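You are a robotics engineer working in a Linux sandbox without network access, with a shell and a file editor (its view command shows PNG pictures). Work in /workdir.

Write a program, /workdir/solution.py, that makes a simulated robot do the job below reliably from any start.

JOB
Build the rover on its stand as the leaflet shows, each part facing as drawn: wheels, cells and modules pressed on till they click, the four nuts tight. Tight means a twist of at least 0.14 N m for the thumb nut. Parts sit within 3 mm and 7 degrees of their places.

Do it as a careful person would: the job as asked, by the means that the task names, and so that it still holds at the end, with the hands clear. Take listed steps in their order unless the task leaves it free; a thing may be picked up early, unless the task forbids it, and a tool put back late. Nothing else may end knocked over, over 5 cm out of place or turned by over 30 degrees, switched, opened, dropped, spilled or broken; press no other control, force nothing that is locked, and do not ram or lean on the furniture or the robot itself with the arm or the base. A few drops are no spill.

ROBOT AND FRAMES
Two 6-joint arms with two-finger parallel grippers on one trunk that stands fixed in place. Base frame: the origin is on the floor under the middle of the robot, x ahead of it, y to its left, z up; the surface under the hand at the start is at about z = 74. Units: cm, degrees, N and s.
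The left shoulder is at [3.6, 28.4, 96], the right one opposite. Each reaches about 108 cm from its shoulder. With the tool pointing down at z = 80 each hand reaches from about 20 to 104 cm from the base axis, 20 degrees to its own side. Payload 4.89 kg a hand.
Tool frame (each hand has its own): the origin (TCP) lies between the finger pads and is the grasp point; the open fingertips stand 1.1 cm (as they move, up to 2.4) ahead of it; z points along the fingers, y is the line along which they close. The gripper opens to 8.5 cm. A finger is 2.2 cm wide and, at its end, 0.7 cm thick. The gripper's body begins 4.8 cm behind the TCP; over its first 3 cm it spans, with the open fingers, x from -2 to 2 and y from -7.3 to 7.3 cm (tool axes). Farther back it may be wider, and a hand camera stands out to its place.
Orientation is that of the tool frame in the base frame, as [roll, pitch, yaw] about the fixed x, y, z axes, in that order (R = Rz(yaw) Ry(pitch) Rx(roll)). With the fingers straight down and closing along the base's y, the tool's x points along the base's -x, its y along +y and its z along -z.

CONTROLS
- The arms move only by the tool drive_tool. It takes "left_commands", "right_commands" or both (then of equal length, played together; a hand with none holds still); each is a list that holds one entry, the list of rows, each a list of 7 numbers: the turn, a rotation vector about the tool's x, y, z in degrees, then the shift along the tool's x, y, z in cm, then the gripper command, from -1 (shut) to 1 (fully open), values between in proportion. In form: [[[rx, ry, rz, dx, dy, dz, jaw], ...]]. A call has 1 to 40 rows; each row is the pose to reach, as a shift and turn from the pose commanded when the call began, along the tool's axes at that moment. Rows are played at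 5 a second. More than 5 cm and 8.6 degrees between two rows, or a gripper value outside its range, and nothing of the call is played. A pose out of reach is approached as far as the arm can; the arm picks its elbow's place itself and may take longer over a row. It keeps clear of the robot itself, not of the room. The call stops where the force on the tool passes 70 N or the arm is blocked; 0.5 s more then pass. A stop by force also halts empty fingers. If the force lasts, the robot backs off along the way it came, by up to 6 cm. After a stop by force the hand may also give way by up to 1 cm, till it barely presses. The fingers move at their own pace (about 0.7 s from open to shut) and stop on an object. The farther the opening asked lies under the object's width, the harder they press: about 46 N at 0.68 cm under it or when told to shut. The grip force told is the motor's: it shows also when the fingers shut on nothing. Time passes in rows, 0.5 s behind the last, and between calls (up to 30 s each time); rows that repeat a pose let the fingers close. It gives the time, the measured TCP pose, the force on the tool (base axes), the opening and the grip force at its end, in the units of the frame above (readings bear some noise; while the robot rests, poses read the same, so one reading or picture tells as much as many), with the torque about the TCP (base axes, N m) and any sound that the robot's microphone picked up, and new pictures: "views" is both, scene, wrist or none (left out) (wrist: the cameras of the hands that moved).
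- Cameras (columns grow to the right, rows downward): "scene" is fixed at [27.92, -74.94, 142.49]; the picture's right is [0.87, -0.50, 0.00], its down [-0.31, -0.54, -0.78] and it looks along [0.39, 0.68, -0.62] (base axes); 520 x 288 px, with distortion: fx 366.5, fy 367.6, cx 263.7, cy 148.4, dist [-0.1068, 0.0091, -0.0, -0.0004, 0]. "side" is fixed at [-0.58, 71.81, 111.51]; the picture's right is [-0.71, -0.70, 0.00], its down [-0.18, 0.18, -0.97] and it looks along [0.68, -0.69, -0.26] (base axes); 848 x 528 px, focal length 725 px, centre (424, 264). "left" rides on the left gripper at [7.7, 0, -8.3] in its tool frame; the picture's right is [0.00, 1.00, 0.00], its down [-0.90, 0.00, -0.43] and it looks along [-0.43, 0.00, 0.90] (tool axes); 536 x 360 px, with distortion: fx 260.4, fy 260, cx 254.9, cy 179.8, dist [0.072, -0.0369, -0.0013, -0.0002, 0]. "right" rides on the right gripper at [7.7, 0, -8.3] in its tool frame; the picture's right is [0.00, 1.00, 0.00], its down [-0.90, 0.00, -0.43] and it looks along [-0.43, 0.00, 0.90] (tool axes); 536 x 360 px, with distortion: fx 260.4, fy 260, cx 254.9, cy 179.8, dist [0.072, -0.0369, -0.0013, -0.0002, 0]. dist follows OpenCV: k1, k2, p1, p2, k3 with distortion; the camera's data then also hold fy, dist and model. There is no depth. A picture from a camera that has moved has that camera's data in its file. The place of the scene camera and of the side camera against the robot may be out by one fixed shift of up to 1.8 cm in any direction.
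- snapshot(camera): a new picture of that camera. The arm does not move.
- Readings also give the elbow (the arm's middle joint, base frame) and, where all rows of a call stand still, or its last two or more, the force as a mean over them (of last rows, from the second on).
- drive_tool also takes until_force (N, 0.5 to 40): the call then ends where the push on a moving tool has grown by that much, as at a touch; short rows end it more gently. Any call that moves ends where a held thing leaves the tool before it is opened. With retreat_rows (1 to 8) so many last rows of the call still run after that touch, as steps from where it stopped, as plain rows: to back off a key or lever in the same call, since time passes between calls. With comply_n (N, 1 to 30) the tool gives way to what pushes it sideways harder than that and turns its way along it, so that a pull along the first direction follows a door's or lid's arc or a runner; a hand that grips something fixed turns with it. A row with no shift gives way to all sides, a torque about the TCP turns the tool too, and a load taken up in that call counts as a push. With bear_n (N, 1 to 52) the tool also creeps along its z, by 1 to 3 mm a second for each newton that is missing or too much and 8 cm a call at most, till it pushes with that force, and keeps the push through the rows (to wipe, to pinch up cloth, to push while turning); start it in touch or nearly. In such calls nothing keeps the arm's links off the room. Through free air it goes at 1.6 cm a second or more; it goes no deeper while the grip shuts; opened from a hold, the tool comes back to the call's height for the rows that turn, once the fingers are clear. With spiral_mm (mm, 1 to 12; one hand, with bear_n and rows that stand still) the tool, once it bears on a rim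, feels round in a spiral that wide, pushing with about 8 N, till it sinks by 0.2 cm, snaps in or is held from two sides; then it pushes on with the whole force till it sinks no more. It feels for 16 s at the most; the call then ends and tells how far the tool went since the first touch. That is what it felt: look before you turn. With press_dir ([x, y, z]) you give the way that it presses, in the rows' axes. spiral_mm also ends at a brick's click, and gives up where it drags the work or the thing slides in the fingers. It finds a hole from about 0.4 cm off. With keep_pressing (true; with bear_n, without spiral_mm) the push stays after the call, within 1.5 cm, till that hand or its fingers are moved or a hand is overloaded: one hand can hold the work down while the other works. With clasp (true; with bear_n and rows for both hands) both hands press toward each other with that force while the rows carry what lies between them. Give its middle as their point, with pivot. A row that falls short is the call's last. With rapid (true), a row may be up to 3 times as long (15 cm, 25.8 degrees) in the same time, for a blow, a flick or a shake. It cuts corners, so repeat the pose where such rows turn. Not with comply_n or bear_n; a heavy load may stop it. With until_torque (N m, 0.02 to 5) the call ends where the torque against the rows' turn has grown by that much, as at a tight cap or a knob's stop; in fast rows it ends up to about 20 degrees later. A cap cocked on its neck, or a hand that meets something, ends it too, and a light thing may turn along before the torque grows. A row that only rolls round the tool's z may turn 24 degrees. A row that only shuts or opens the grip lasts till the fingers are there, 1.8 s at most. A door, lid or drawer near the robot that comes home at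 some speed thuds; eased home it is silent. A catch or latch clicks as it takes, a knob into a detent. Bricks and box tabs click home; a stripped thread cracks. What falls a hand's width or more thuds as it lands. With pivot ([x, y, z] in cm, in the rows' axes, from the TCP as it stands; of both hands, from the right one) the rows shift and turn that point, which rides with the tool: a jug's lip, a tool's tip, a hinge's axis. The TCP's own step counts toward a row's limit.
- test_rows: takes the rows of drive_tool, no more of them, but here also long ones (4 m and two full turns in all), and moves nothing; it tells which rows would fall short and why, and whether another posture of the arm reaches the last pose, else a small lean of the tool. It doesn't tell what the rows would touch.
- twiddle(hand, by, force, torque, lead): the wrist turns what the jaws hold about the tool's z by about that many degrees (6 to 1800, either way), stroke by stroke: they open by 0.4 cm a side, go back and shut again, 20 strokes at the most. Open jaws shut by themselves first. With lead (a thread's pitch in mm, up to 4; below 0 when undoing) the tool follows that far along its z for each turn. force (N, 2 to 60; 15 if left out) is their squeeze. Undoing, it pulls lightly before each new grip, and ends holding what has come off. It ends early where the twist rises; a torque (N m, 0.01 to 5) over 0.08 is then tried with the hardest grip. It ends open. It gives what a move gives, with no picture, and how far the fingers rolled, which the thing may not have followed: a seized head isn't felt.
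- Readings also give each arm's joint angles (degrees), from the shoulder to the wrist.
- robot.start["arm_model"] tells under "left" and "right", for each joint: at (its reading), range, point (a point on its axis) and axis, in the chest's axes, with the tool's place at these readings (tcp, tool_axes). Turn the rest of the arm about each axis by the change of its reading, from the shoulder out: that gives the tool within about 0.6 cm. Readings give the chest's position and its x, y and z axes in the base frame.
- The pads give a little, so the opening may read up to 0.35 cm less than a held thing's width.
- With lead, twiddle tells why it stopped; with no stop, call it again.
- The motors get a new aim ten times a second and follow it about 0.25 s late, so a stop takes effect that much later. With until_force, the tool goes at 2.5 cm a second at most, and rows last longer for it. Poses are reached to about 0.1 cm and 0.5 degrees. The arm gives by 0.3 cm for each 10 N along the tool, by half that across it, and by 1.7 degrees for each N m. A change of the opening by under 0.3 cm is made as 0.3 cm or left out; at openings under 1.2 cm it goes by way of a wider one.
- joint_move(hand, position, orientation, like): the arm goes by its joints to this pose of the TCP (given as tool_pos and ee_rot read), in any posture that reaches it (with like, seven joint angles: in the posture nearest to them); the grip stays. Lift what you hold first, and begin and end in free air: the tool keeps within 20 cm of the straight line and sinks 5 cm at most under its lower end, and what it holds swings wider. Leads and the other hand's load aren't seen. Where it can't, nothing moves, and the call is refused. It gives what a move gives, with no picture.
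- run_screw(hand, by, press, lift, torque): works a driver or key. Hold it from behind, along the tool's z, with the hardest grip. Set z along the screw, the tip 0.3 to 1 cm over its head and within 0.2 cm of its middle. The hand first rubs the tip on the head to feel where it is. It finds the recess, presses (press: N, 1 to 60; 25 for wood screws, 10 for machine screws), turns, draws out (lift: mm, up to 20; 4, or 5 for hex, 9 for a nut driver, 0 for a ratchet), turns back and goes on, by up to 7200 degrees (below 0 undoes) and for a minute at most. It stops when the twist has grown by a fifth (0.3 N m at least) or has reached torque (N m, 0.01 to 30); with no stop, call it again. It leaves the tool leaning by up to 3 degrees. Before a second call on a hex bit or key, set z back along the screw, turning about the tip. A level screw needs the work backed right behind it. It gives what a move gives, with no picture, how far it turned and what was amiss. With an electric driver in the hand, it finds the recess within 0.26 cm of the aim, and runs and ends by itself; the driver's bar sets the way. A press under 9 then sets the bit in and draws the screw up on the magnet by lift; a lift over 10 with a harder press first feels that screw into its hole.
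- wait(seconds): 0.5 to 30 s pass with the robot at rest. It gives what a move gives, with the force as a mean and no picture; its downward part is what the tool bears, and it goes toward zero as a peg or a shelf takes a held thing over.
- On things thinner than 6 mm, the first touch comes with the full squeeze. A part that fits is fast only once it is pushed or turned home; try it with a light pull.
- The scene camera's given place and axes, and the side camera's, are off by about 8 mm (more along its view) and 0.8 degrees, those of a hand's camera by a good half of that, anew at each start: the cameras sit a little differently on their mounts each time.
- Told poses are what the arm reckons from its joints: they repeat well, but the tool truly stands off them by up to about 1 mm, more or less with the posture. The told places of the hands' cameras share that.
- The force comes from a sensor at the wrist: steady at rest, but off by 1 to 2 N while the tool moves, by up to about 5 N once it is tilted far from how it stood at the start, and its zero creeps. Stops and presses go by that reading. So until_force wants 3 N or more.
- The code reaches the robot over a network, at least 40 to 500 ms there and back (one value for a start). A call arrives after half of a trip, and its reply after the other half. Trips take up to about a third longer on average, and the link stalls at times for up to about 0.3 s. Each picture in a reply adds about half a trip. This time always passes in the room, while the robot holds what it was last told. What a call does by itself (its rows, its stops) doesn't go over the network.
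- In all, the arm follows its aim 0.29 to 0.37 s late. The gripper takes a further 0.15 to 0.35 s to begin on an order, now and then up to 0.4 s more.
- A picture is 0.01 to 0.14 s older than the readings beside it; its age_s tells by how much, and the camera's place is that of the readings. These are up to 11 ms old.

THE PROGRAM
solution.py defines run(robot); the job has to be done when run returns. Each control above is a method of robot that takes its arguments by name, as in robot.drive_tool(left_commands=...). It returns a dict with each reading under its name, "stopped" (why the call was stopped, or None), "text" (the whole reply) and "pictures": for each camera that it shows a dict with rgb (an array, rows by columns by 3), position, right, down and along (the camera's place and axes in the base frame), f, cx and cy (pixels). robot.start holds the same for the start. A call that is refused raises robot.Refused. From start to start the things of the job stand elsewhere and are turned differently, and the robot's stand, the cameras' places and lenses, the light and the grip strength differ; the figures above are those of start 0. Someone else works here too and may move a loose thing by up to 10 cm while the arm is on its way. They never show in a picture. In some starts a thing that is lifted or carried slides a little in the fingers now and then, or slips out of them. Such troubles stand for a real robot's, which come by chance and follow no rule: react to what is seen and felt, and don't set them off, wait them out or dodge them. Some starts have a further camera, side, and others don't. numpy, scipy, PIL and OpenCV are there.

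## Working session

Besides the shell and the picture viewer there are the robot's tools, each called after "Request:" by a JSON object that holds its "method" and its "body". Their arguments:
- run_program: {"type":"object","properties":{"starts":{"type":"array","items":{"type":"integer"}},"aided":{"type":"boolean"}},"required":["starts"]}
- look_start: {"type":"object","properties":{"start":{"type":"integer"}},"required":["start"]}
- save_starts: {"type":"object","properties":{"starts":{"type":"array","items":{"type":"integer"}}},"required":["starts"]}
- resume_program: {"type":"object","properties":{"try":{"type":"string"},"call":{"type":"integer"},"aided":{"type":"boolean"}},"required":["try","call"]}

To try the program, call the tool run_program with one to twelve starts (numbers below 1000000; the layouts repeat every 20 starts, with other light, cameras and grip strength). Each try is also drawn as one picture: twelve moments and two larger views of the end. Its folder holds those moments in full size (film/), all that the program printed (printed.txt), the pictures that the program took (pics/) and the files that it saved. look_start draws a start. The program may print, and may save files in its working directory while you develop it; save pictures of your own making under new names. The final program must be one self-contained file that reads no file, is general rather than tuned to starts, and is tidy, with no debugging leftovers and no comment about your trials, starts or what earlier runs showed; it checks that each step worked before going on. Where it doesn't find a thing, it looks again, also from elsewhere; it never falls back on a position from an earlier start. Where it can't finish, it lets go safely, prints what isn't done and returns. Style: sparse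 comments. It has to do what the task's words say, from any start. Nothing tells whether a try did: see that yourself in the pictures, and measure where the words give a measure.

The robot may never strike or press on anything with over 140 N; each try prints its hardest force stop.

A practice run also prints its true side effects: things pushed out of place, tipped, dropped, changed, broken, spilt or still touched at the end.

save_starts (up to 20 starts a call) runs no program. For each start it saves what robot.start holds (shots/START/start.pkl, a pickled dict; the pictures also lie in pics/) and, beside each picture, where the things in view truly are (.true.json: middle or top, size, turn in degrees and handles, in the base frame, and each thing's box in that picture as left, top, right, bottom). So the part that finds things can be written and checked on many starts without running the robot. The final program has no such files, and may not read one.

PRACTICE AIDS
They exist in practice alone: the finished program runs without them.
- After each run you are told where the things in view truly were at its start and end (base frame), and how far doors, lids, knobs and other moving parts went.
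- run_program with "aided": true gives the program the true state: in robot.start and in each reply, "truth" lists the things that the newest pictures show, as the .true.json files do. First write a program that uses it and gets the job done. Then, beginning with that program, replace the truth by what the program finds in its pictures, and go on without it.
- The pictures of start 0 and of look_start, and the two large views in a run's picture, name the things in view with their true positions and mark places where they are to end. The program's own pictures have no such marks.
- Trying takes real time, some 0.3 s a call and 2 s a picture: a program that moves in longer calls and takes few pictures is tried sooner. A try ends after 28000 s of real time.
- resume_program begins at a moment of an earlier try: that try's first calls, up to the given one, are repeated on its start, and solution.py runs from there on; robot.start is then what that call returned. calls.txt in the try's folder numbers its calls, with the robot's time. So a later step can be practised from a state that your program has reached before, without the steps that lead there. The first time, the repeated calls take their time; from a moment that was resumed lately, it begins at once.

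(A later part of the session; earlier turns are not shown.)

```bash
cd /workdir && cat src/d_vision.py src/e_search.py
```

```text
# ---------------------------------------------------------------- vision

LUMA_WEIGHT = np.eye(3) - 0.5 / 3


def table_colour(image):
    small = cv2.resize(image, None, fx=0.25, fy=0.25, interpolation=cv2.INTER_AREA).reshape(-1, 3)
    red, green = np.log((small[:, 0] + 4) / (small[:, 2] + 4)), np.log((small[:, 1] + 4) ** 2 / (small[:, 0] + 4) / (small[:, 2] + 4))
    likely = (small[:, 1] > 55) & (green > 0.12) & (green < 0.6) & (np.abs(red) < 0.4)
    return np.median(small[likely], axis=0) if likely.sum() > 200 else np.array([150.0, 175.0, 150.0])


class View:
    """One hand picture, undistorted and scaled so that the table is (1, 1, 1)."""

    def __init__(self, picture, mount, tool, opening):
        self.mount, self.tool, self.opening = mount, tool, opening
        right, along = unit(np.asarray(picture['right'], float)), unit(np.asarray(picture['along'], float))
        down = unit(np.cross(along, right))
        self.told = frame(np.c_[np.cross(down, along), down, along], picture['position'])
        self.f, self.middle = picture['f'], np.array([picture['cx'], picture['cy']])
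        lens = np.array([[self.f, 0, picture['cx']], [0, picture.get('fy', self.f), picture['cy']], [0, 0, 1]])
        ideal = lens.copy()
        ideal[1, 1] = self.f
        rgb = np.asarray(picture['rgb'], np.float32)
        self.size = np.array(rgb.shape[1::-1])
        maps = cv2.initUndistortRectifyMap(lens, np.asarray(picture.get('dist', np.zeros(5)), float), None, ideal,
                                           tuple(self.size), cv2.CV_32FC1)
        valid = (maps[0] >= 0) & (maps[0] <= self.size[0] - 1), (maps[1] >= 0) & (maps[1] <= self.size[1] - 1)
        spans = np.nonzero(valid[0].mean(0) > 0.8)[0], np.nonzero(valid[1].mean(1) > 0.8)[0]
        self.low, self.high = np.array([span[[0, -1]] for span in spans]).T
        rgb = np.clip(cv2.remap(rgb, *maps, cv2.INTER_CUBIC, borderMode=cv2.BORDER_REPLICATE), 0, 255)
        self.table = table_colour(rgb)
        self.image = rgb / self.table.astype(np.float32)

    @property
    def pose(self):
        return self.told @ self.mount

    def project(self, points):
        local = apply(inverse(self.pose), points)
        return local[..., :2] / np.maximum(local[..., 2:], 0.5) * self.f + self.middle

    def rays(self, pixels):
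        flat = (np.asarray(pixels, float) - self.middle) / self.f
        return unit(np.c_[flat, np.ones(len(flat))] @ self.pose[:3, :3].T)

    def contains(self, pixels, border=0):
        return np.all((pixels >= self.low + border) & (pixels <= self.high - border), axis=-1)

    def hand(self):
        return finger_shape(self.opening).at(self.tool)


def shaded(material, normal):
    return PALETTE[material] * (0.56 + 0.44 * np.maximum(normal[:, 2:], -0.2))


class Edges:
    """The visible edges of a shape in one view, with the picture's evidence across each."""
    STEP = 0.5

    def __init__(self, view, shape, pose, scenery, reach):
        placed, eye = shape.at(pose), view.pose[:3, 3]
        step = 4.0 * np.linalg.norm(pose[:3, 3] - eye) / view.f
        rows = np.vstack([shape.creases(step), placed.outlines(eye, step)])
        index, local = rows[:, 0].astype(int), rows[:, 1:4]
        points = placed.points(index, local)
        pixels = view.project(points)
        tangent = view.project(points + 0.01 * np.einsum('nij,nj->ni', placed.axes[index], rows[:, 4:])) - pixels
        normal = unit(tangent[:, ::-1] * (1, -1))
        keep = view.contains(pixels, 4) & (np.linalg.norm(tangent, axis=1) > 0.01 / step) & (placed.distance(points) > -0.004)
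        index, local, points, pixels, normal = (a[keep] for a in (index, local, points, pixels, normal))

        world = Shape.union([placed, view.hand(), *scenery])
        probes = np.vstack([pixels + side * normal for side in (-0.3, 0.3, -1.3, 1.3)])
        depth, hit, facing = world.cast(eye, view.rays(probes))
        material = np.where(hit >= 0, world.material[hit], 0)
        facing[hit < 0] = 0.75 * Z
        colour = shaded(material, facing).reshape(4, -1, 3)
        depth, hit, facing, material = depth.reshape(4, -1), hit.reshape(4, -1), facing.reshape(4, -1, 3), material.reshape(4, -1)
        depth = depth - np.linalg.norm(points - eye, axis=1)
        own = (hit >= 0) & (hit < len(placed))
        keep = (depth[:2].min(0) > -0.25) & (own[:2] & (np.abs(depth[:2]) < 0.25)).any(0)
        keep &= ~((depth < -0.5) & ~own).any(0)
        keep &= (material[0] != material[1]) | (np.einsum('ni,ni->n', facing[0], facing[1]) < 0.7)
        contrast = (colour[1] + colour[3] - colour[0] - colour[2]) / 2 @ LUMA_WEIGHT
        keep &= np.linalg.norm(contrast, axis=1) > 0.05
        self.view, self.index, self.local, self.normal = view, index[keep], local[keep], normal[keep]
        self.points, self.pixels = shape.points(self.index, self.local), pixels[keep]
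        self.offsets = np.arange(-reach, reach + 0.01, self.STEP)
        self.peaks, self.places = self.evidence(unit(contrast[keep]) @ LUMA_WEIGHT)

    def evidence(self, expected):
        """Strength and place of each step in the expected sense along the normals."""
        if not len(expected):
            return np.zeros((2, 0, len(self.offsets)))
        line = np.arange(-3, len(self.offsets) + 3) * self.STEP + self.offsets[0]
        grid = self.pixels[:, None] + line[None, :, None] * self.normal[:, None]
        tangent = self.normal[:, None, ::-1] * (1, -1)
        profile = sum(cv2.remap(self.view.image, (grid + t * tangent).astype(np.float32), None, cv2.INTER_LINEAR,
                                borderMode=cv2.BORDER_REPLICATE) for t in (-1.2, 0, 1.2)) / 3
        profile = np.einsum('nsc,nc->ns', profile, expected)
        slope = (profile[:, 4:] - profile[:, :-4] + profile[:, 3:-1] - profile[:, 1:-3]) / 3
        before, here, after = slope[:, :-2], slope[:, 1:-1], slope[:, 2:]
        peaks = np.where((here > before) & (here >= after) & (here > 0.008), here, 0)
        fine = 0.5 * (before - after) / np.minimum(before - 2 * here + after, -1e-9)
        return peaks, self.offsets + self.STEP * np.clip(fine, -0.5, 0.5)

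    def match(self, points, sigma):
        """Residual in pixels, weight, and gradient by each point's place."""
        pose = self.view.pose
        pixels = self.view.project(points)
        miss = self.places - np.einsum('ni,ni->n', pixels - self.pixels, self.normal)[:, None]
        best = np.arange(len(miss)), (np.sqrt(self.peaks) * np.exp(-0.5 * (miss / (1.5 * sigma)) ** 2)).argmax(1)
        residual, strength = miss[best], self.peaks[best]
        weight = strength ** 2 / (strength ** 2 + 0.035 ** 2) / (1 + (residual / sigma) ** 2) ** 2
        slant = np.einsum('ni,ni->n', self.normal, (pixels - self.view.middle) / self.view.f)
        depth = (points - pose[:3, 3]) @ pose[:3, 2]
        return residual, weight, (np.c_[self.normal, -slant] * (self.view.f / depth)[:, None]) @ pose[:3, :3].T


ROUGH = ((14, 7.0), (9, 4.0), (6, 2.5))
FINE = ((4, 1.5), (2.5, 0.8), (2, 0.5))


def stiffness(degrees, cm, axes=np.eye(3)):
    """The weight of a belief that a pose is right within these spreads along the axes."""
    turn = np.kron(np.eye(2), axes)
    return turn @ np.diag(np.r_[np.radians(np.ones(3) * degrees), np.ones(3) * cm] ** -2.0) @ turn.T


def fit(shape, pose, views, scenery, belief, passes=FINE, calibrate=False, expected=None):
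    """Moves a shape onto the pictures' edges; returns its pose and the share of its edges that were found.

    belief ties the pose to the expected one. With calibrate, the camera's mount is corrected as well.
    """
    expected = pose if expected is None else expected
    size = 12 + 3 * len(views)
    prior = np.diag(np.r_[np.zeros(12), np.full(size - 12, 0.03 ** -2)])
    prior[:6, :6] = belief
    prior[6:12, 6:12] = stiffness(0.7, (0.5, 0.5, 0.9)) if calibrate else stiffness(1e-4, 1e-5)
    drift, found = np.zeros((len(views), 3)), [np.zeros(1)]
    for reach, sigma in passes:
        edges = [Edges(view, shape, pose, scenery, reach) for view in views]
        for _ in range(3):
            state = np.r_[twist_between(expected, pose), twist_between(np.eye(4), views[0].mount) * calibrate, drift.ravel()]
            normal, pull, found = prior.copy(), -prior @ state, [np.zeros(1)]
            for k, seen in enumerate(edges):
                if not len(seen.points):
                    continue
                points, told = apply(pose, seen.points), seen.view.told[:3, :3]
                residual, weight, gradient = seen.match(points + drift[k], sigma)
                slope = np.zeros((len(points), size))
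                slope[:, :6] = np.c_[np.cross(points - pose[:3, 3], gradient), gradient]
                slope[:, 6:12] = -np.c_[np.cross(points - seen.view.pose[:3, 3], gradient) @ told, gradient @ told]
                slope[:, 12 + 3 * k:15 + 3 * k] = gradient
                normal += slope.T @ (slope * weight[:, None]) / sigma ** 2
                pull += slope.T @ (weight * residual) / sigma ** 2
                found.append(weight)
            step = np.linalg.solve(normal, pull)
            pose, drift = twisted(pose, step[:6]), drift + step[12:].reshape(-1, 3)
            if calibrate:
                views[0].mount[:] = twisted(views[0].mount, step[6:12])
    return pose, float(np.concatenate(found).mean())


# ---------------------------------------------------------------- finding parts

TINT = np.array([[1 / 3, 1 / 3, 1 / 3], [1, -1, 0], [0, -1, 1]])
TINT_LOW, TINT_STEP, TINT_BINS = np.array([-2.0, -1.1, -1.5]), np.array([0.1, 0.02, 0.025]), (28, 120, 104)
SURE = 3.0


def tint(colours):
    """Brightness, redness and blueness on a log scale."""
    return np.log(colours + 0.1) @ TINT.T


def likelihoods():
    """For every colour bin, how much likelier each material is than just anything (log)."""
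    grid = (np.indices(TINT_BINS).reshape(3, -1).T + 0.5) * TINT_STEP + TINT_LOW
    table = np.zeros((len(grid), len(MATERIALS)), np.float32)
    for m, name in enumerate(MATERIALS):
        for cluster in np.array(LOOKS[name][1:]) / 100:
            root = np.zeros((3, 3))
            root[np.tril_indices(3)] = cluster[4:]
            square = (np.linalg.solve(root, (grid - cluster[1:4]).T) ** 2).sum(0)
            table[:, m] += cluster[0] * 0.075 / np.prod(np.diag(root)) * (1 + square / 5) ** -4
    return np.log(table + 0.03)


def colour_bins(view):
    bins = np.clip(((tint(view.image) - TINT_LOW) / TINT_STEP).astype(int), 0, np.array(TINT_BINS) - 1)
    return np.ravel_multi_index(np.moveaxis(bins, -1, 0), TINT_BINS).astype(np.int32)


class Backdrop:
    """What a view should show without the loose parts, and how well that explains each pixel."""

    def __init__(self, view, things, leaflet, rim):
        self.view, self.eye, self.code = view, view.pose[:3, 3], colour_bins(view)
        height, width = self.code.shape
        pixels = np.indices((height // 2, width // 2)).reshape(2, -1).T[:, ::-1] * 2 + 0.5
        self.rays = view.rays(pixels)
        self.depth = (TABLE - self.eye[2]) / np.minimum(self.rays[:, 2], -0.01)
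        spots = (self.eye + self.rays * self.depth[:, None])[:, :2]
        self.label = np.where(np.all((spots > rim[0]) & (spots < rim[1]), axis=1), 0, -1)
        self.paint(leaflet, -1)
        self.paint(view.hand(), -1)
        self.paint(things)
        self.explain()

    def paint(self, shape, label=None):
        depth, hit, _ = shape.cast(self.eye, self.rays)
        front = depth < self.depth
        self.depth[front], self.label[front] = depth[front], shape.material[hit[front]] if label is None else label

    def explain(self):
        height, width = self.code.shape
        label = np.pad(self.label.reshape(height // 2, width // 2).repeat(2, 0).repeat(2, 1), 2, 'edge')
        self.base = np.full(self.code.shape, -np.inf, np.float32)
        for row, column in ((0, 2), (4, 2), (2, 0), (2, 4)):
            near = label[row:row + height, column:column + width]
            self.base = np.maximum(self.base, np.where(near < 0, np.inf, LIKELIHOOD[self.code, near]))

    def gain(self, points, material):
        """How much better the material explains the picture at each point, and whether that point is seen."""
        pixels = self.view.project(points)
        inside = self.view.contains(pixels, 1)
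        column, row = np.moveaxis((pixels * inside[..., None] + 0.5).astype(int), -1, 0)
        base = self.base[row, column]
        depth = self.depth[row // 2 * (self.code.shape[1] // 2) + column // 2]
        seen = inside & (base < np.inf) & (np.linalg.norm(points - self.eye, axis=-1) < depth + 0.6)
        return np.clip(LIKELIHOOD[self.code[row, column], material] - base, -SURE, SURE) * seen, seen

    def seeds(self, kind):
        """Places where unexplained patches of the kind's colours lie, with their areas."""
        marked = (LIKELIHOOD[:, kind.keys].max(1) > LIKELIHOOD_BEST - 1)[self.code] & (LIKELIHOOD_BEST[self.code] > self.base + 2)
        marked = cv2.morphologyEx(marked.astype(np.uint8), cv2.MORPH_OPEN, np.ones((2, 2)))
        _, _, stats, middles = cv2.connectedComponentsWithStats(cv2.morphologyEx(marked, cv2.MORPH_CLOSE, np.ones((3, 3))))
        for area, (column, row) in zip(stats[1:, 4], middles[1:]):
            cell = int(row) // 2 * (self.code.shape[1] // 2) + int(column) // 2
            ray = self.rays[cell]
            depth = self.depth[cell] + kind.key_height / min(ray[2], -0.3)
            if area * (depth / self.view.f) ** 2 > kind.least_patch and depth < 60:
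                yield self.eye + depth * ray, area


def sphere(count):
    z, around = spaced(count, 1), 2.39996 * np.arange(count)
    return np.c_[np.sqrt(1 - z * z) * np.cos(around), np.sqrt(1 - z * z) * np.sin(around), z]


BEARINGS = sphere(160)


@functools.cache
def sprites(kind):
    """For each bearing: sample points on what is seen of the part, their materials, and the area seen."""
    grid = np.stack(np.meshgrid(spaced(36, 1), spaced(36, 1), [0]), -1).reshape(-1, 3) * kind.radius
    rows = []
    for bearing in BEARINGS:
        eye = kind.middle + 300 * bearing
        rays = unit(apply(swing(Z, bearing) @ spin(Z, 27), grid) + kind.middle - eye)
        depth, hit, _ = kind.shape.cast(eye, rays)
        hits = np.nonzero(hit >= 0)[0]
        chosen = hits[np.linspace(0, len(hits) - 1, 110).astype(int)]
        rows.append((eye + rays[chosen] * depth[chosen, None], kind.shape.material[hit[chosen]], len(hits) * (kind.radius / 18) ** 2))
    return [np.array(column) for column in zip(*rows)]


def likeness(kind, poses, backdrops):
    """For each pose: the evidence that the part lies so, and the area of it that the views could see."""
    points, materials, areas = sprites(kind)
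    turn, place = poses[:, :3, :3], poses[:, :3, 3]
    evidence, area = np.zeros((2, len(poses)))
    for backdrop in backdrops:
        bearing = (np.einsum('ni,nij->nj', backdrop.eye - place - turn @ kind.middle, turn) @ BEARINGS.T).argmax(1)
        gain, seen = backdrop.gain(points[bearing] @ turn.transpose(0, 2, 1) + place[:, None], materials[bearing])
        evidence += gain.mean(1) * areas[bearing]
        area += seen.mean(1) * areas[bearing]
    return evidence, area


@functools.cache
def resting(kind):
    """The corners of the part's hull, and the unlike ways in which it can lie on a table."""
    hull = ConvexHull(kind.skin)
    ups, weight = [], kind.middle
    faces = np.unique(np.round(hull.equations, 3), axis=0)
    for face in faces[np.argsort(-faces[:, :3] @ weight - faces[:, 3])]:
        support = kind.skin[kind.skin @ face[:3] + face[3] > -0.03]
        flat = apply(swing(face[:3], Z), support - weight)[:, :2]
        if ConvexHull(flat, qhull_options='QJ').equations[:, 2].max() < 0.12:
            if all(angle(apply(same, face[:3]), -up) > 9 for up in ups for same in kind.same):
                ups.append(-face[:3])
    corners = kind.skin[np.unique((kind.skin @ sphere(300).T).argmax(0))]
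    return np.vstack([corners, kind.skin[::len(kind.skin) // 40]]), [swing(up, Z) for up in ups]


class Ground:
    """Heights of what loose parts may lie on."""
    CELL = 0.25

    def __init__(self, stand, shapes):
        self.corner, self.maps = stand[:2, 3] - 30, []
        cells = np.c_[np.indices((240, 240)).reshape(2, -1).T * self.CELL + self.corner, np.full(240 ** 2, TABLE)]
        eye = stand[:3, 3] + 3000 * Z
        rays = unit(cells - eye)
        for shape in shapes:
            self.maps.append(np.maximum(eye[2] + shape.cast(eye, rays)[0] * rays[:, 2], TABLE).reshape(240, 240))

    def height(self, points, layer):
        cell = np.clip(((points[..., :2] - self.corner) / self.CELL + 0.5).astype(int), 0, 239)
        return self.maps[layer][cell[..., 0], cell[..., 1]]

    def settle(self, kind, poses):
        """Lowers each pose till the part touches: the chassis if its middle is over that, else table or trays."""
        points = resting(kind)[0] @ poses[:, :3, :3].transpose(0, 2, 1) + poses[:, None, :3, 3]
        aboard = self.height(poses[:, :3, :3] @ kind.middle + poses[:, :3, 3], 1) > TABLE + 2
        floor = np.where(aboard[:, None], self.height(points, 1), self.height(points, 0))
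        poses[:, 2, 3] += (floor - points[..., 2]).max(1)
        return poses


def jostled(kind, poses, count, tilt, turn, cm, random):
    """Random neighbours of the poses, turned about the part's middle."""
    poses = poses[random.integers(len(poses), size=count)]
    spread = np.radians([tilt, tilt, turn]) * np.c_[np.tile(random.random((count, 1)) < 0.5, 2), np.ones(count)]
    middle = poses[:, :3, :3] @ kind.middle + poses[:, :3, 3] + random.normal(size=(count, 3)) * cm
    poses[:, :3, :3] = Rotation.from_rotvec(random.normal(size=(count, 3)) * spread).as_matrix() @ poses[:, :3, :3]
    poses[:, :3, 3] = middle - poses[:, :3, :3] @ kind.middle
    return poses


def search(kind, seed, backdrops, ground, known=()):
    """A few unlike poses near the seed in which the part explains the pictures, the best first."""
    random = np.random.default_rng(0)
    step = 0.25 + kind.radius / 7
    offsets = [np.array([x, y, 0]) * step for x in (-1, 0, 1) for y in (-1, 0, 1)]
    turned = [spin(Z, yaw) @ rest for rest in resting(kind)[1]
              for yaw in range(0, 1 if kind.axis is not None and abs(apply(rest, kind.axis)[2]) > 0.99 else 360, 15)]
    poses = np.array(turned).repeat(len(offsets), 0)
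    poses[:, :3, 3] = seed + np.tile(offsets, (len(turned), 1)) - poses[:, :3, :3] @ kind.key_middle
    poses = np.array([*ground.settle(kind, poses), *(pose for pose in known if gap(pose, shift(seed))[0] < 4)])
    evidence = likeness(kind, poses, backdrops)[0]
    results, least = [], max(0, 0.5 * evidence.max())
    while len(results) < 3 and evidence.max() > least:
        best = poses[evidence.argmax()][None]
        evidence[kind.turn_between(best[0], poses) < 35] = 0
        for scale in (1, 0.7, 0.5, 0.3):
            best = np.vstack([best, ground.settle(kind, jostled(kind, best, 80, 10 * scale, 10 * scale, 0.6 * step * scale, random))])
            scores = likeness(kind, best, backdrops)[0]
            best = best[np.argsort(-scores)[:5]]
        results.append((scores.max(), best[0]))
    return [pose for _, pose in sorted(results, key=lambda result: -result[0])]


def proof(kind, pose, backdrops):
    """Like likeness(), for one pose and pixel by pixel."""
    shape, middle, evidence, area = kind.shape.at(pose), apply(pose, kind.middle), 0.0, 1e-6
    for backdrop in backdrops:
        rays = backdrop.rays[backdrop.rays @ (middle - backdrop.eye) > np.sqrt(abs(np.sum((middle - backdrop.eye) ** 2) - kind.radius ** 2))]
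        depth, hit, _ = shape.cast(backdrop.eye, rays)
        depth, rays, hit = depth[hit >= 0], rays[hit >= 0], hit[hit >= 0]
        gain, seen = backdrop.gain(backdrop.eye + rays * depth[:, None], shape.material[hit])
        patch = (2 * depth / backdrop.view.f) ** 2 * (rays @ backdrop.view.pose[:3, 2]) ** 3
        evidence, area = evidence + gain @ patch, area + seen @ patch
    return evidence, area


LIKELIHOOD = likelihoods()
LIKELIHOOD_BEST = LIKELIHOOD.max(1)
```

```bash
cd /workdir && cat src/f_world.py src/h_plan.py; cat dev/rec.py dev/px.py dev/p1.py dev/p2.py dev/lg.sh dev/build.sh
```

```text
# ---------------------------------------------------------------- the bench as the robot knows it

class Part:
    def __init__(self, kind, pose):
        self.kind, self.pose = kind, pose

    @property
    def shape(self):
        return self.kind.shape.at(self.pose)

    @property
    def middle(self):
        return apply(self.pose, self.kind.middle)


def table_votes(views, points):
    """For each point: in how many views it has the table's colour, and in how many it is seen."""
    votes, seen = np.zeros((2, *points.shape[:-1]))
    for view in views:
        height, width = view.image.shape[:2]
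        cells = np.indices((height // 8 + 1, width // 8 + 1))
        hidden = view.hand().cast(view.pose[:3, 3], view.rays(cells.reshape(2, -1).T[:, ::-1] * 8 + 4))[1] >= 0
        hidden = cv2.dilate(hidden.reshape(cells.shape[1:]).astype(np.uint8), np.ones((3, 3))) > 0
        pixels = view.project(points)
        inside = view.contains(pixels, 2)
        column, row = np.moveaxis((pixels * inside[..., None] + 0.5).astype(int), -1, 0)
        inside &= ~hidden[row // 8, column // 8]
        votes += inside & (LIKELIHOOD[colour_bins(view), 0] > 0)[row, column]
        seen += inside
    return votes, seen


def find_rim(views):
    """Opposite corners of the table top."""
    cells = np.stack(np.meshgrid(np.arange(10.0, 130), np.arange(-100.0, 100), [TABLE], indexing='ij'), -1)[:, :, 0]
    votes, seen = table_votes(views, cells)
    top = cv2.morphologyEx((votes > 0.4 * seen).astype(np.uint8), cv2.MORPH_OPEN, np.ones((5, 5)))
    _, labels, stats, _ = cv2.connectedComponentsWithStats(cv2.morphologyEx(top, cv2.MORPH_CLOSE, np.ones((5, 5))))
    spots = cells[labels == 1 + stats[1:, 4].argmax(), :2]
    return np.percentile(spots, 0.3, axis=0), np.percentile(spots, 99.7, axis=0)


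def find_leaflet(views, stand):
    """The leaflet's pose: where the table shows just outside its border but not inside."""
    def border(inset):
        sides = [(0, s * (21.1 - inset), z) for s in (-1, 1) for z in np.arange(1.5, 9)]
        return apply(LEAN, [(0, y, inset) for y in np.linspace(-19, 19, 20)] + sides)

    grid = itertools.product(np.arange(10, 32), np.arange(-18, 19, 1.5), np.arange(-15, 16, 3))
    poses = np.array([stand @ shift(x, y, 0) @ spin(Z, yaw) for x, y, yaw in grid])
    probes = np.einsum('nij,skj->nski', poses[:, :3, :3], np.stack([border(-1.2), border(1.2)])) + poses[:, None, None, :3, 3]
    votes, seen = table_votes(views, probes)
    best = poses[(votes.sum(2) / (seen.sum(2) + 1) @ (1, -1)).argmax()]
    return fit(LEAFLET, best, views, [CHASSIS.at(stand)], stiffness((0.01, 0.01, 9), (3, 3, 0.01)), ROUGH)[0]


def nearest(backdrops, point):
    """The four closest views that show the point."""
    showing = [backdrop for backdrop in backdrops if backdrop.gain(point[None], 0)[1][0]]
    return sorted(showing, key=lambda backdrop: np.linalg.norm(backdrop.eye - point))[:4]


class Bench:
    """The stand, the parts built in and the loose ones."""

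    def __init__(self, stand, views):
        self.stand, self.built, self.loose = stand, [], []
        self.rim, self.leaflet = find_rim(views), EASEL.at(find_leaflet(views, stand))
        self.leaflet_skin, self.ground = self.leaflet.skin(1.0), self.survey_ground()

    def fixtures(self):
        return Shape.union([CHASSIS.at(self.stand), TRAYS.at(self.stand), *(part.shape for part in self.built)])

    def survey_ground(self):
        return Ground(self.stand, [TRAYS.at(self.stand), self.fixtures()])

    def scenery(self, without=None):
        return [self.fixtures(), self.leaflet, *(part.shape for part in self.loose if part is not without)]

    def wanted(self, kind):
        return kind.count - sum(part.kind is kind for part in self.built + self.loose)

    def sharpen(self, part, views, passes=ROUGH[2:] + FINE):
        """Refines a loose part's pose on the edges in the views; returns the share of edges found."""
        part.pose, support = fit(part.kind.shape, part.pose, views, self.scenery(part), stiffness(5, (0.3, 0.3, 0.15)), passes)
        part.pose = part.kind.squared(part.pose)
        return support

    def decide(self, kind, poses, backdrops):
        """The part in the best of the poses and their look-alikes, or None if none is borne out."""
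        near = nearest(backdrops, apply(poses[0], kind.middle))
        options = []
        for pose in poses + [poses[0] @ twin for twin in kind.twins] if near else ():
            part = Part(kind, pose)
            support = self.sharpen(part, [backdrop.view for backdrop in near])
            evidence, area = proof(kind, part.pose, near)
            options.append((evidence * (0.4 + support), evidence / area, support, part))
        if options:
            _, quality, support, part = max(options, key=lambda option: option[0])
            part.rate = (quality, support, sorted([o[0] for o in options if kind.turn_between(part.pose, o[3].pose) > 30] + [0])[-1] / _)
            if quality > 0.5 and support > 0.25:
                return part
        return None

    def update(self, views):
        """Checks the loose parts that the views show, and takes in those that lie somewhere new."""
        fixtures = self.fixtures()
        backdrops = [Backdrop(view, fixtures, self.leaflet, self.rim) for view in views]

        def rate(kind, pose):
            evidence, area = (value[0] for value in likeness(kind, pose[None], backdrops))
            return evidence / max(area, 1e-6), area / sprites(kind)[2].mean(), evidence

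        def admit(part):
            self.loose.append(part)
            for backdrop in backdrops:
                if backdrop.view.contains(backdrop.view.project(part.middle), -25 * part.kind.radius):
                    backdrop.paint(part.shape)
                    backdrop.explain()

        known, self.loose = sorted(self.loose, key=lambda part: -part.kind.radius), []
        for part in known:
            quality, glimpses, _ = rate(part.kind, part.pose)
            if glimpses < 0.5 or quality > 0.7:
                admit(part)
        for _ in range(2):
            found = [(kind, poses) for kind in KINDS.values() if self.wanted(kind) > 0 for poses in self.candidates(kind, backdrops)]
            while found:
                found = [(rate(kind, poses[0]), kind, poses) for kind, poses in found if self.wanted(kind) > 0]
                found = sorted(((evidence / (glimpses + 1), kind, poses) for (quality, glimpses, evidence), kind, poses in found
                                if quality > 0.5 and glimpses > 0.6), key=lambda entry: entry[0])
                found = [entry[1:] for entry in found]
                part = self.decide(*found.pop(), backdrops) if found else None
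                if part:
                    admit(part)

    def candidates(self, kind, backdrops):
        seeds = sorted((seed for backdrop in backdrops for seed in backdrop.seeds(kind)), key=lambda seed: -seed[1])
        tried = []
        for seed, _ in seeds:
            if len(tried) < 14 and all(np.linalg.norm(seed - other) > 1.2 + kind.radius / 4 for other in tried):
                tried.append(seed)
                poses = search(kind, seed, nearest(backdrops, seed), self.ground)
                if poses:
                    yield poses


# ---------------------------------------------------------------- planning

FIXTURE_SKIN = np.vstack([CHASSIS.skin(0.3), TRAYS.skin(0.4)])
HAND_SKIN = HAND_BODY.skin(2.5)
PLAY = 0.45


def near_box(points, low, high):
    return points[np.all((points > low) & (points < high), axis=1)]


@functools.cache
def fingers(opening, closed):
    shape = finger_shape(opening, closed)
    return shape, shape.points(np.arange(len(shape)).repeat(8), np.tile(list(itertools.product((-1, 1), repeat=3)), (len(shape), 1)))


class Room:
    """Points on everything that the hands keep clear of."""

    def __init__(self, bench, without=()):
        parts = [part for part in bench.built + bench.loose if part not in without]
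        self.leaflet, self.wall = bench.leaflet, bench.rim[1][0]
        self.points = np.vstack([apply(bench.stand, FIXTURE_SKIN), bench.leaflet_skin,
                                 *(apply(part.pose, part.kind.skin) for part in parts)])
        self.tree = cKDTree(self.points)

    def clearance(self, tool, opening, closed=None):
        """How much room the fingers have; the hand's body has to have half a centimetre more."""
        shape, corners = fingers(round(opening, 2), closed)
        local = apply(inverse(tool), self.points)
        body = apply(tool, HAND_SKIN)
        gaps = [apply(tool, corners)[:, 2].min() - TABLE, body[:, 2].min() - TABLE - 0.5, self.wall - body[:, 0].max(), 2.0]
        for solid, points, extra in ((shape, near_box(local, (-4, -9.5, -8), (4, 9.5, 4.5)), 0),
                                     (HAND_BODY, near_box(local, (-8.5, -10, -33), (13, 10, -2.3)), 0.5)):
            if len(points):
                gaps.append(solid.distance(points).min() - extra)
        return min(gaps)

    def admits(self, hand, tool):
        """Whether the arm reaches the pose with its links clear."""
        slack, roll, links = hand.posture(tool)
        return (slack > 0 and abs(roll) < 162 and links[:, 2].min() > TABLE + 11 and links[:, 0].max() < self.wall - 4
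                and self.leaflet.distance(links).min() > 7)

    def room_for(self, points):
        return min(self.tree.query(points, distance_upper_bound=5)[0].min(), 5)


@functools.cache
def grasps(kind):
    """Tool poses in the part's frame, with the width gripped and a cost for how little the pads cover."""
    found = []
    for axis, width, middle, half in kind.grips:
        face = np.array(middle) + np.array(list(itertools.product(spaced(7, 1), repeat=3))) * half
        across = Z if axis is not Z else X
        for sign, degrees in itertools.product((1, -1), range(0, 360, 15)):
            ahead = apply(spin(axis, degrees), -across)
            turn = np.c_[np.cross(sign * axis, ahead), sign * axis, ahead]
            extent = np.abs(ahead) @ half
            for depth, aside in itertools.product(np.arange(extent + 0.3, min(0.1, 0.7 - extent), -0.2 - extent / 10), kind.asides):
                tool = frame(turn, middle + turn @ (aside, 0, depth - fingertip(width)))
                x, _, z = apply(inverse(tool), face).T
                cover = np.mean((np.abs(x) < 1.15) & (z < fingertip(width) - 0.15))
                own = apply(inverse(tool), kind.skin)
                if cover > 0.3 and fingers(width + 0.2, None)[0].distance(own).min() > 0 and own[:, 2].min() > -4.2:
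                    found.append((tool, width, 2 * (1 - cover) ** 2 + 0.3 * abs(aside) + 0.1 * abs(depth - extent)))
    return [np.array(column) for column in zip(*found)]


def way_out(tool):
    """Upward, but along the pads."""
    return unit(Z - tool[2, 1] * tool[:3, 1])


class Stop:
    """A pose in which a part lies or is to lie, and how each grasp suits it."""

    def __init__(self, kind, pose, room, entry=None, most_tilt=63):
        self.kind, self.pose, self.room, self.entry = kind, pose, room, entry
        self.tools = pose @ np.array(kind.same)[:, None] @ grasps(kind)[0]
        tilt = np.degrees(np.arccos(np.clip(-self.tools[..., 2, 2], -1, 1)))
        sideways = np.degrees(np.arcsin(np.abs(self.tools[..., 2, 1]).clip(0, 1)))
        self.guess = np.where((tilt < most_tilt) & (sideways < 33), tilt / 100 + (tilt / 60) ** 2 + sideways / 25, np.inf)
        self.costs, self.gaps = {}, {}

    def gap(self, same, grasp):
        if (same, grasp) not in self.gaps:
            tool, width = self.tools[same, grasp], grasps(self.kind)[1][grasp]
            tools = [tool] + [shift(way_out(tool) * rise) @ tool for rise in (1.5, 4)]
            if self.entry is not None:
                tools.append(shift(self.entry) @ tool)
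            least = 2.0
            for tool in tools:
                least = min(least, self.room.clearance(tool, width + PLAY, width)) if least > 0.08 else least
            self.gaps[same, grasp] = least
        return self.gaps[same, grasp]

    def cost(self, hand, grasp):
        """The cost of the grasp here, and the tool's pose."""
        if (hand.name, grasp) not in self.costs:
            best = np.inf, None
            for same in np.argsort(self.guess[:, grasp]):
                tool, cost = self.tools[same, grasp], self.guess[same, grasp]
                if cost >= best[0]:
                    break
                slack, roll, _ = hand.posture(tool)
                cost += (roll / 200) ** 2 + max(0, 1 - slack / 6)
                if cost < best[0] and self.room.admits(hand, tool) and hand.reaches(shift(0, 0, 9) @ tool) and self.gap(same, grasp) > 0.08:
                    best = min(best, (cost + 4 * max(0, 0.35 - self.gap(same, grasp)), tool), key=lambda option: option[0])
            self.costs[hand.name, grasp] = best
        return self.costs[hand.name, grasp]


class Hop:
    """One carry of a part: the hand, the tool's poses at both ends and the width gripped."""

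    def __init__(self, cost, hand=None, start=None, end=None, width=None, stop=None):
        self.cost, self.hand, self.start, self.end, self.width, self.stop = cost, hand, start, end, width, stop


def best_hop(hands, source, target):
    _, widths, costs = grasps(source.kind)
    bounds = costs + source.guess.min(0) + target.guess.min(0)
    best = Hop(np.inf)
    for grasp, hand in itertools.product(np.argsort(bounds), hands):
        if bounds[grasp] >= best.cost - 0.1:
            break
        cost, end = target.cost(hand, grasp)
        if cost < np.inf:
            more, start = source.cost(hand, grasp)
            if costs[grasp] + cost + more < best.cost:
                best = Hop(costs[grasp] + cost + more, hand, start, end, widths[grasp], target)
    return best


# ---- development recorder
import pickle as _pickle, time as _time, copyreg as _copyreg, io as _io, traceback as _tb
np.set_printoptions(precision=3, suppress=True, linewidth=190)
_N = {'views': 0, 'calls': 0, 't0': _time.time()}
_LOG = open('log.txt', 'w', buffering=1)
def log(*a):
    print('[%d %.0fs]' % (_N['calls'], _time.time() - _N['t0']), *a, file=_LOG)
def show(p): return '%s %s' % (p[:3, 3].round(3), Rotation.from_matrix(p[:3, :3]).as_euler('xyz', degrees=True).round(2))
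def dtw(a, b):
    t = twist_between(a, b); return 'd%s r%s' % (t[3:].round(3), np.degrees(t[:3]).round(2))
def _look(self):
    r = self.robot.snapshot(camera=self.name); picture = r['pictures'][self.name]; _N['calls'] += 1
    d = dict(picture); d['reading'] = {k: v for k, v in self.reply.items() if k not in ('pictures', 'arm_model')}; d['hand'] = self.name; d['mount'] = self.mount.copy()
    v = View(picture, self.mount, self.pose, self.opening); v.name = 'v%03d' % _N['views']; _N['views'] += 1
    _pickle.dump(d, open(v.name + '.pkl', 'wb')); log('look', self.name, v.name)
    return v
Hand.look = _look
def _call(self, control, **arguments):
    self.reply = r = getattr(self.robot, control)(**arguments); _N['calls'] += 1
    rows = arguments.get(self.name + '_commands'); opts = {k: v for k, v in arguments.items() if not k.endswith('_commands')}
    extra = [l for l in r['text'].split('\n') if not any(l.startswith(p) for p in ('left_', 'right_', 't:', 'chest'))]
    log('  ', self.name[0], control, len(rows[0]) if rows else '', opts or '', 't%.0f' % r['t'], self.read('tool_pos'), 'F', self.read('force').round(1), 'T', self.read('wrist_torque').round(2), 'w', self.opening, 'g', self.read('grip_force'), ' | '.join(extra)[:400])
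    return r
Hand.call = _call
class _P(_pickle.Pickler):
    def persistent_id(self, o):
        if isinstance(o, Kind): return 'kind:' + o.name
        if o is _N.get('robot'): return 'robot'
        if isinstance(o, type) and globals().get(o.__name__) is o and o.__module__ == __name__: return 'class:' + o.__name__
class _U(_pickle.Unpickler):
    def persistent_load(self, i):
        return _N['robot'] if i == 'robot' else KINDS[i[5:]] if i.startswith('kind:') else globals()[i[6:]]
def save(state, tag=''):
    _P(open('state%04d.pk' % _N['calls'], 'wb')).dump((state, _N['calls'], _N['views'])); log('SAVED', _N['calls'], tag)
def load(path):
    state, _N['calls'], _N['views'] = _U(open(path, 'rb')).load(); return state
def resume(robot, path):
    _N['robot']=robot; w=load(path)
    for h in w.hands: h.reply=robot.start
    return w
def squeezed(kind, inhand, width):
    """in-hand pose once the pads have centred it"""
    axis,_,middle,_=min(kind.grips,key=lambda g:abs(g[1]-width))
    poses=[inhand@s for s in kind.same]; p=max(poses,key=lambda p:abs((p[:3,:3]@axis)[1]))
    a=p[:3,:3]@axis; m=apply(p,middle); q=swing(a,Y*np.sign(a[1]))@moved(p,(0,0,0))
    return moved(q,m*(1,0,1)-apply(q,middle))
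def handfit(w,h,kind,inhand,view=None,loose=True):
    view=view or h.look(); T=view.tool
    bel=stiffness((0.4,4,0.4),(0.15,0.03,0.15),T[:3,:3])
    p,q=fit(kind.shape,T@inhand,[view],w.bench.scenery(),bel,((9,4),(6,2.5))+FINE)
    got=inverse(T)@p; log('handfit',dtw(inhand,got),round(q,2)); return got,view
def pick(w,name,goal,hands=None,choose=None,most_tilt=4):
    k=KINDS[name]; b=w.bench; opts=[]
    def plan(p,hands):
        room=Room(b,[p]); return best_hop(hands,Stop(k,p.pose,room),Stop(k,goal,Room(b,[p]+b.built),most_tilt=most_tilt))
    ps=[p for p in b.loose if p.kind is k]; ps=choose(ps) if choose else ps
    hop,part=min(((plan(p,hands or w.hands),p) for p in ps),key=lambda o:o[0].cost); h=hop.hand
    views=w.close_look(h,part,lean_and_heading(hop.start)[1]); old=part.pose.copy()
    b.update(views); part=min((p for p in b.loose if p.kind is k),key=lambda p:gap(p.pose,old)[0])
    q=w.bench.sharpen(part,views); log('close fit',name,dtw(old,part.pose),show(part.pose),round(q,2))
    if name in('motor','wheel','cell','spacer','nut','deck'):
        rest=min((swing(part.pose[:3,:3]@r[2,:3],Z) for r in [r@s for r in resting(k)[1] for s in k.same]),key=lambda t:gap(t,np.eye(4))[1])
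        p=moved(rest@part.pose,part.pose[:3,3]); p=b.ground.settle(k,p[None])[0] if name!='wheel' else p
        part.pose,q=fit(k.shape,p,views,b.scenery(part),stiffness((0.2,0.2,5),(0.3,0.3,0.04)),FINE); part.pose=k.squared(part.pose); log('rest fit',show(part.pose),round(q,2),'settled z',p[2,3])
    hop=plan(part,[h]); log('hop',h.name,round(hop.cost,2),show(hop.start),'->',show(hop.end))
    up=way_out(hop.start)
    w.travel(h,shift(up*4.5)@hop.start,jaw=hop.width+1.0)
    st=h.go(hop.start,step=0.5,until_force=6); log('at grasp',st,dtw(hop.start,h.pose))
    before=h.pose; h.play([h.aim]*3,jaw=max(0,hop.width-0.9))
    inhand=squeezed(k,inverse(before)@part.pose,hop.width); log('inhand',show(inhand),'moved',dtw(before,h.pose))
    b.loose.remove(part); handfit(w,h,k,inhand)
    h.go(shift(up*3)@h.aim,step=1)
    got,_=handfit(w,h,k,inhand)
    return h,k,hop,inhand
def hover(w,h,k,hop,inhand,goal,entry):
    s=min(k.same,key=lambda s:gap(goal@s@inverse(inhand),hop.end)[1]); goal=goal@s
    end=goal@inverse(inhand)
    w.travel(h,shift(entry)@end,load=apply(inhand,k.skin))
    got,v=handfit(w,h,k,inhand)
    b=w.bench; p,q=fit(b.fixtures().at(inverse(b.stand)),b.stand,[v],[k.shape.at(v.tool@got),*[x.shape for x in b.loose]],stiffness(0.15,0.06)); log('stand refit',dtw(b.stand,p),round(q,2))
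    return end,got,p
def creep(h,end,step=0.15,force=6):
    st=h.go(end,step=step,until_force=force); log('creep',st,dtw(end,h.pose)); return st
def release(w,h,k,hop,goal,up=5):
    h.play([h.aim]*3,jaw=hop.width+0.5); h.go(shift(way_out(h.aim)*up)@h.aim,step=1.0); w.bench.built.append(Part(k,goal))
def check(w,h,k,goal):
    part=w.bench.built.pop(); views=w.close_look(h,part,lean_and_heading(h.aim)[1])
    st,_=fit(CHASSIS,w.bench.stand,views,[part.shape]+[p.shape for p in w.bench.built],stiffness(0.15,0.06))
    p,q=fit(k.shape,goal,views,w.bench.scenery(),stiffness(5,0.4),ROUGH[1:]+FINE); log('CHECK',k.name,show(inverse(st)@p),round(q,2),'stand',dtw(w.bench.stand,st)); w.bench.built.append(part)
def press(h,way,ref,total=1.6,step=0.15,limit=50):
    """stepwise push, logging depth and force"""
    f0=None
    for i in range(int(total/step)):
        h.play([shift(way*step)@h.aim]*3); F=-h.read('force')@way; log('   PRESS depth %.2f  F %.1f'%((h.pose-ref)[:3,3]@way,F),dtw(ref,h.pose))
        if F>limit: break
def run(robot):
    _N['robot']=robot
    w=Worker(robot); w.settle_in(); save(w,'survey')
    for h in w.hands: log(h.name,show(h.stand),dtw(np.eye(4),h.mount))
    for p in w.bench.loose: log(p.kind.name,show(p.pose),np.round(p.rate,2))
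    print('missing',[k.name for k in KINDS.values() if w.bench.wanted(k)>0])
    h=w.hands[0]; base=moved(DOWN,apply(w.bench.stand,(-5,5,15)))
    w.travel(h,base)
    for i in range(6):
        tgt=shift(np.random.randn(3)*2)@base@spin(np.random.randn(3),10); h.go(tgt); log('err',dtw(tgt,h.pose))
        for k in range(2):
            h.play([twisted(h.aim,twist_between(h.pose,tgt))]*2); log('   corr',dtw(tgt,h.pose))
def run(robot):
    w=resume(robot,'/workdir/runs/009_start13/state0083.pk')
    for g,s in list(zip(STEPS[1][1],(1,-1)))[::-1]:
        goal=w.bench.stand@g
        h,k,hop,inhand=pick(w,'wheel',goal,choose=lambda ps:[max(ps,key=lambda p:s*p.pose[1,3])],hands=[w.hands[s<0]])
        end,got,st=hover(w,h,k,hop,inhand,goal,Y*1.6*s)
        creep(h,shift(0,-0.3*s,0)@end,step=0.1,force=5); h.look(); press(h,-s*Y,end,step=0.1); h.look()
        h.play([h.pose]*3)
        release(w,h,k,hop,goal); check(w,h,k,goal); save(w)
#!/bin/bash
# show last log, compact
cd /workdir/runs; f=${2:-$(ls -d 0* | tail -1)}; cat $f/log.txt | sed 's/ *|* *[a-z]* joints allow a turn[^]]*]//; s/; the commanded pose now lies[^|]*got//; s/stopped in row \([0-9]*\) ([a-z]* hand): the force on the tool changed by as much as was asked/FORCESTOP\1/; s/  */ /g' | grep -v ' look ' | grep -vE "${1:-^$}"
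#!/bin/bash
# usage: build.sh [extra dev files...]
cd /workdir; cat src/[a-z]_*.py "$@" > solution.py; python3 -c "import ast;ast.parse(open('solution.py').read())"
```

```bash
cd /workdir && ls runs/010_start13 && cut -c1-420 runs/010_start13/log.txt | tail -30; cat runs/010_start13/printed.txt | tail
```

```text
calls.txt
film
film.png
log.txt
pics
printed.txt
solution.py
state0122.pk
v035.pkl
v036.pkl
v037.pkl
v038.pkl
v039.pkl
v040.pkl
v041.pkl
v042.pkl
v043.pkl
[106 114s]    r drive_tool 3  t227 [66.57  0.55 78.66] F [-1.6 -5.9  3.1] T [-0.04  0.01  0.03] w 5.58 g 38.8 right joints allow a turn about the tool's z of: [240.0, -110.0]
[106 114s]    PRESS depth -0.03  F 5.9 d[ 0.089 -0.027 -0.258] r[-0.06  0.18 -0.1 ]
[107 117s]    r drive_tool 3  t229 [66.57  0.56 78.66] F [-3.2 -8.1  3.9] T [-0.07  0.07  0.05] w 5.58 g 38.5 right joints allow a turn about the tool's z of: [240.0, -110.0]
[107 117s]    PRESS depth -0.02  F 8.1 d[ 0.089 -0.017 -0.258] r[-0.16  0.28  0.  ]
[108 119s]    r drive_tool 3  t230 [66.57  0.57 78.67] F [ -2.4 -10.5   3.7] T [-0.03  0.06  0.05] w 5.58 g 38.8 right joints allow a turn about the tool's z of: [240.0, -110.0]
[108 119s]    PRESS depth -0.01  F 10.5 d[ 0.089 -0.007 -0.248] r[-0.26  0.28 -0.1 ]
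[109 122s]    r drive_tool 3  t232 [66.57  0.58 78.67] F [ -3.9 -14.3   4.6] T [-0.08  0.06  0.07] w 5.58 g 38.5 right joints allow a turn about the tool's z of: [240.0, -110.0]
[109 122s]    PRESS depth 0.00  F 14.3 d[ 0.089  0.003 -0.248] r[-0.36  0.28 -0.1 ]
[110 124s]    r drive_tool 3  t234 [66.57  0.59 78.67] F [ -5.8 -18.6   5. ] T [-0.09  0.04  0.09] w 5.58 g 39.1 right joints allow a turn about the tool's z of: [240.0, -110.0]
[110 124s]    PRESS depth 0.01  F 18.6 d[ 0.089  0.013 -0.248] r[-0.46  0.38 -0.1 ]
[111 127s]    r drive_tool 3  t235 [66.57  0.59 78.68] F [ -4.6 -20.7   5.1] T [-0.15  0.06  0.08] w 5.58 g 38.4 right joints allow a turn about the tool's z of: [240.0, -110.0]
[111 127s]    PRESS depth 0.01  F 20.7 d[ 0.089  0.013 -0.238] r[-0.56  0.28 -0.1 ]
[112 129s]    r drive_tool 3  t237 [66.58  0.6  78.68] F [ -7.3 -23.    5.6] T [-0.12  0.09  0.1 ] w 5.58 g 38.5 right joints allow a turn about the tool's z of: [240.0, -110.0]
[112 129s]    PRESS depth 0.02  F 23.0 d[ 0.099  0.023 -0.238] r[-0.56  0.38 -0.1 ]
[113 132s]    r drive_tool 3  t239 [66.57  0.6  78.68] F [ -6.1 -25.1   5.7] T [-0.15  0.12  0.1 ] w 5.58 g 38.0 right joints allow a turn about the tool's z of: [240.0, -110.0]
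[113 132s]    PRESS depth 0.02  F 25.1 d[ 0.089  0.023 -0.238] r[-0.66  0.38 -0.1 ]
[114 135s]    r drive_tool 3  t240 [66.57  0.72 78.68] F [ -7.9 -27.1   6.3] T [-0.13  0.11  0.13] w 5.58 g 38.3 right joints allow a turn about the tool's z of: [240.0, -110.0] | heard: snap
[114 135s]    PRESS depth 0.14  F 27.1 d[ 0.089  0.143 -0.238] r[-0.76  0.38 -0.1 ]
[115 136s] look right v041
[116 139s]    r drive_tool 3  t243 [66.58  0.7  78.69] F [-3.7 -3.1  3.1] T [0.11 0.12 0.07] w 5.58 g 38.4 right joints allow a turn about the tool's z of: [240.0, -110.0]
[117 141s]    r drive_tool 3  t245 [66.57  0.69 78.7 ] F [ 0.3  0.2 -0.1] T [-0.04  0.05  0.01] w 6.15 g 0.1 right joints allow a turn about the tool's z of: [240.0, -110.0]
[118 143s]    r drive_tool 7  t248 [66.67  0.77 83.59] F [ 0.3  0.6 -0.1] T [-0.08  0.06  0.  ] w 6.15 g 0.2 right joints allow a turn about the tool's z of: [240.0, -110.0]
[119 145s]    r drive_tool 14  t252 [66.3   0.72 85.66] F [0.3 0.4 0. ] T [-0.06  0.06  0.02] w 8.53 g 0.0 right joints allow a turn about the tool's z of: [320.0, -30.0]
[120 146s] look right v042
[121 148s]    r drive_tool 13  t256 [66.56  0.9  85.67] F [ 0.4  0.3 -0.1] T [-0.04  0.06  0.  ] w 8.53 g 0.1 right joints allow a turn about the tool's z of: [240.0, -110.0]
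[122 148s] look right v043
[122 149s] CHECK wheel [ 1.553 -7.417  3.731] [ -2.39  -0.65 179.92] 0.44 stand d[0.031 0.046 0.   ] r[ 0.09 -0.07 -0.01]
[122 149s] SAVED 122 
[123 152s]    r drive_tool 22  t263 [ 42.2  -58.   108.01] F [ 0.5  0.4 -0.2] T [-0.05  0.1   0.01] w 8.53 g 0.2 right joints allow a turn about the tool's z of: [210.0, -130.0]
[124 155s]    l drive_tool 14  t266 [51.39 31.5  84.46] F [1.4 0.1 0.1] T [-0.01  0.22  0.02] w 8.47 g 0.0 left joints allow a turn about the tool's z of: [160.0, -180.0]
    h,k,hop,inhand=pick(w,'wheel',goal,choose=lambda ps:[max(ps,key=lambda p:s*p.pose[1,3])],hands=[w.hands[s<0]])
                   ~~~~^^^^^^^^^^^^^^^^^^^^^^^^^^^^^^^^^^^^^^^^^^^^^^^^^^^^^^^^^^^^^^^^^^^^^^^^^^^^^^^^^^^^^^^^^^^
  File "solution.py", line 1425, in pick
    views=w.close_look(h,part,lean_and_heading(hop.start)[1]); old=part.pose.copy()
  File "solution.py", line 1363, in close_look
    self.travel(hand, pose, jaw=WIDE)
    ~~~~~~~~~~~^^^^^^^^^^^^^^^^^^^^^^
  File "solution.py", line 1337, in travel
    raise Setback(f'the arm stopped on its way ({stopped})')
<run_path>.Setback: the arm stopped on its way (None)
```

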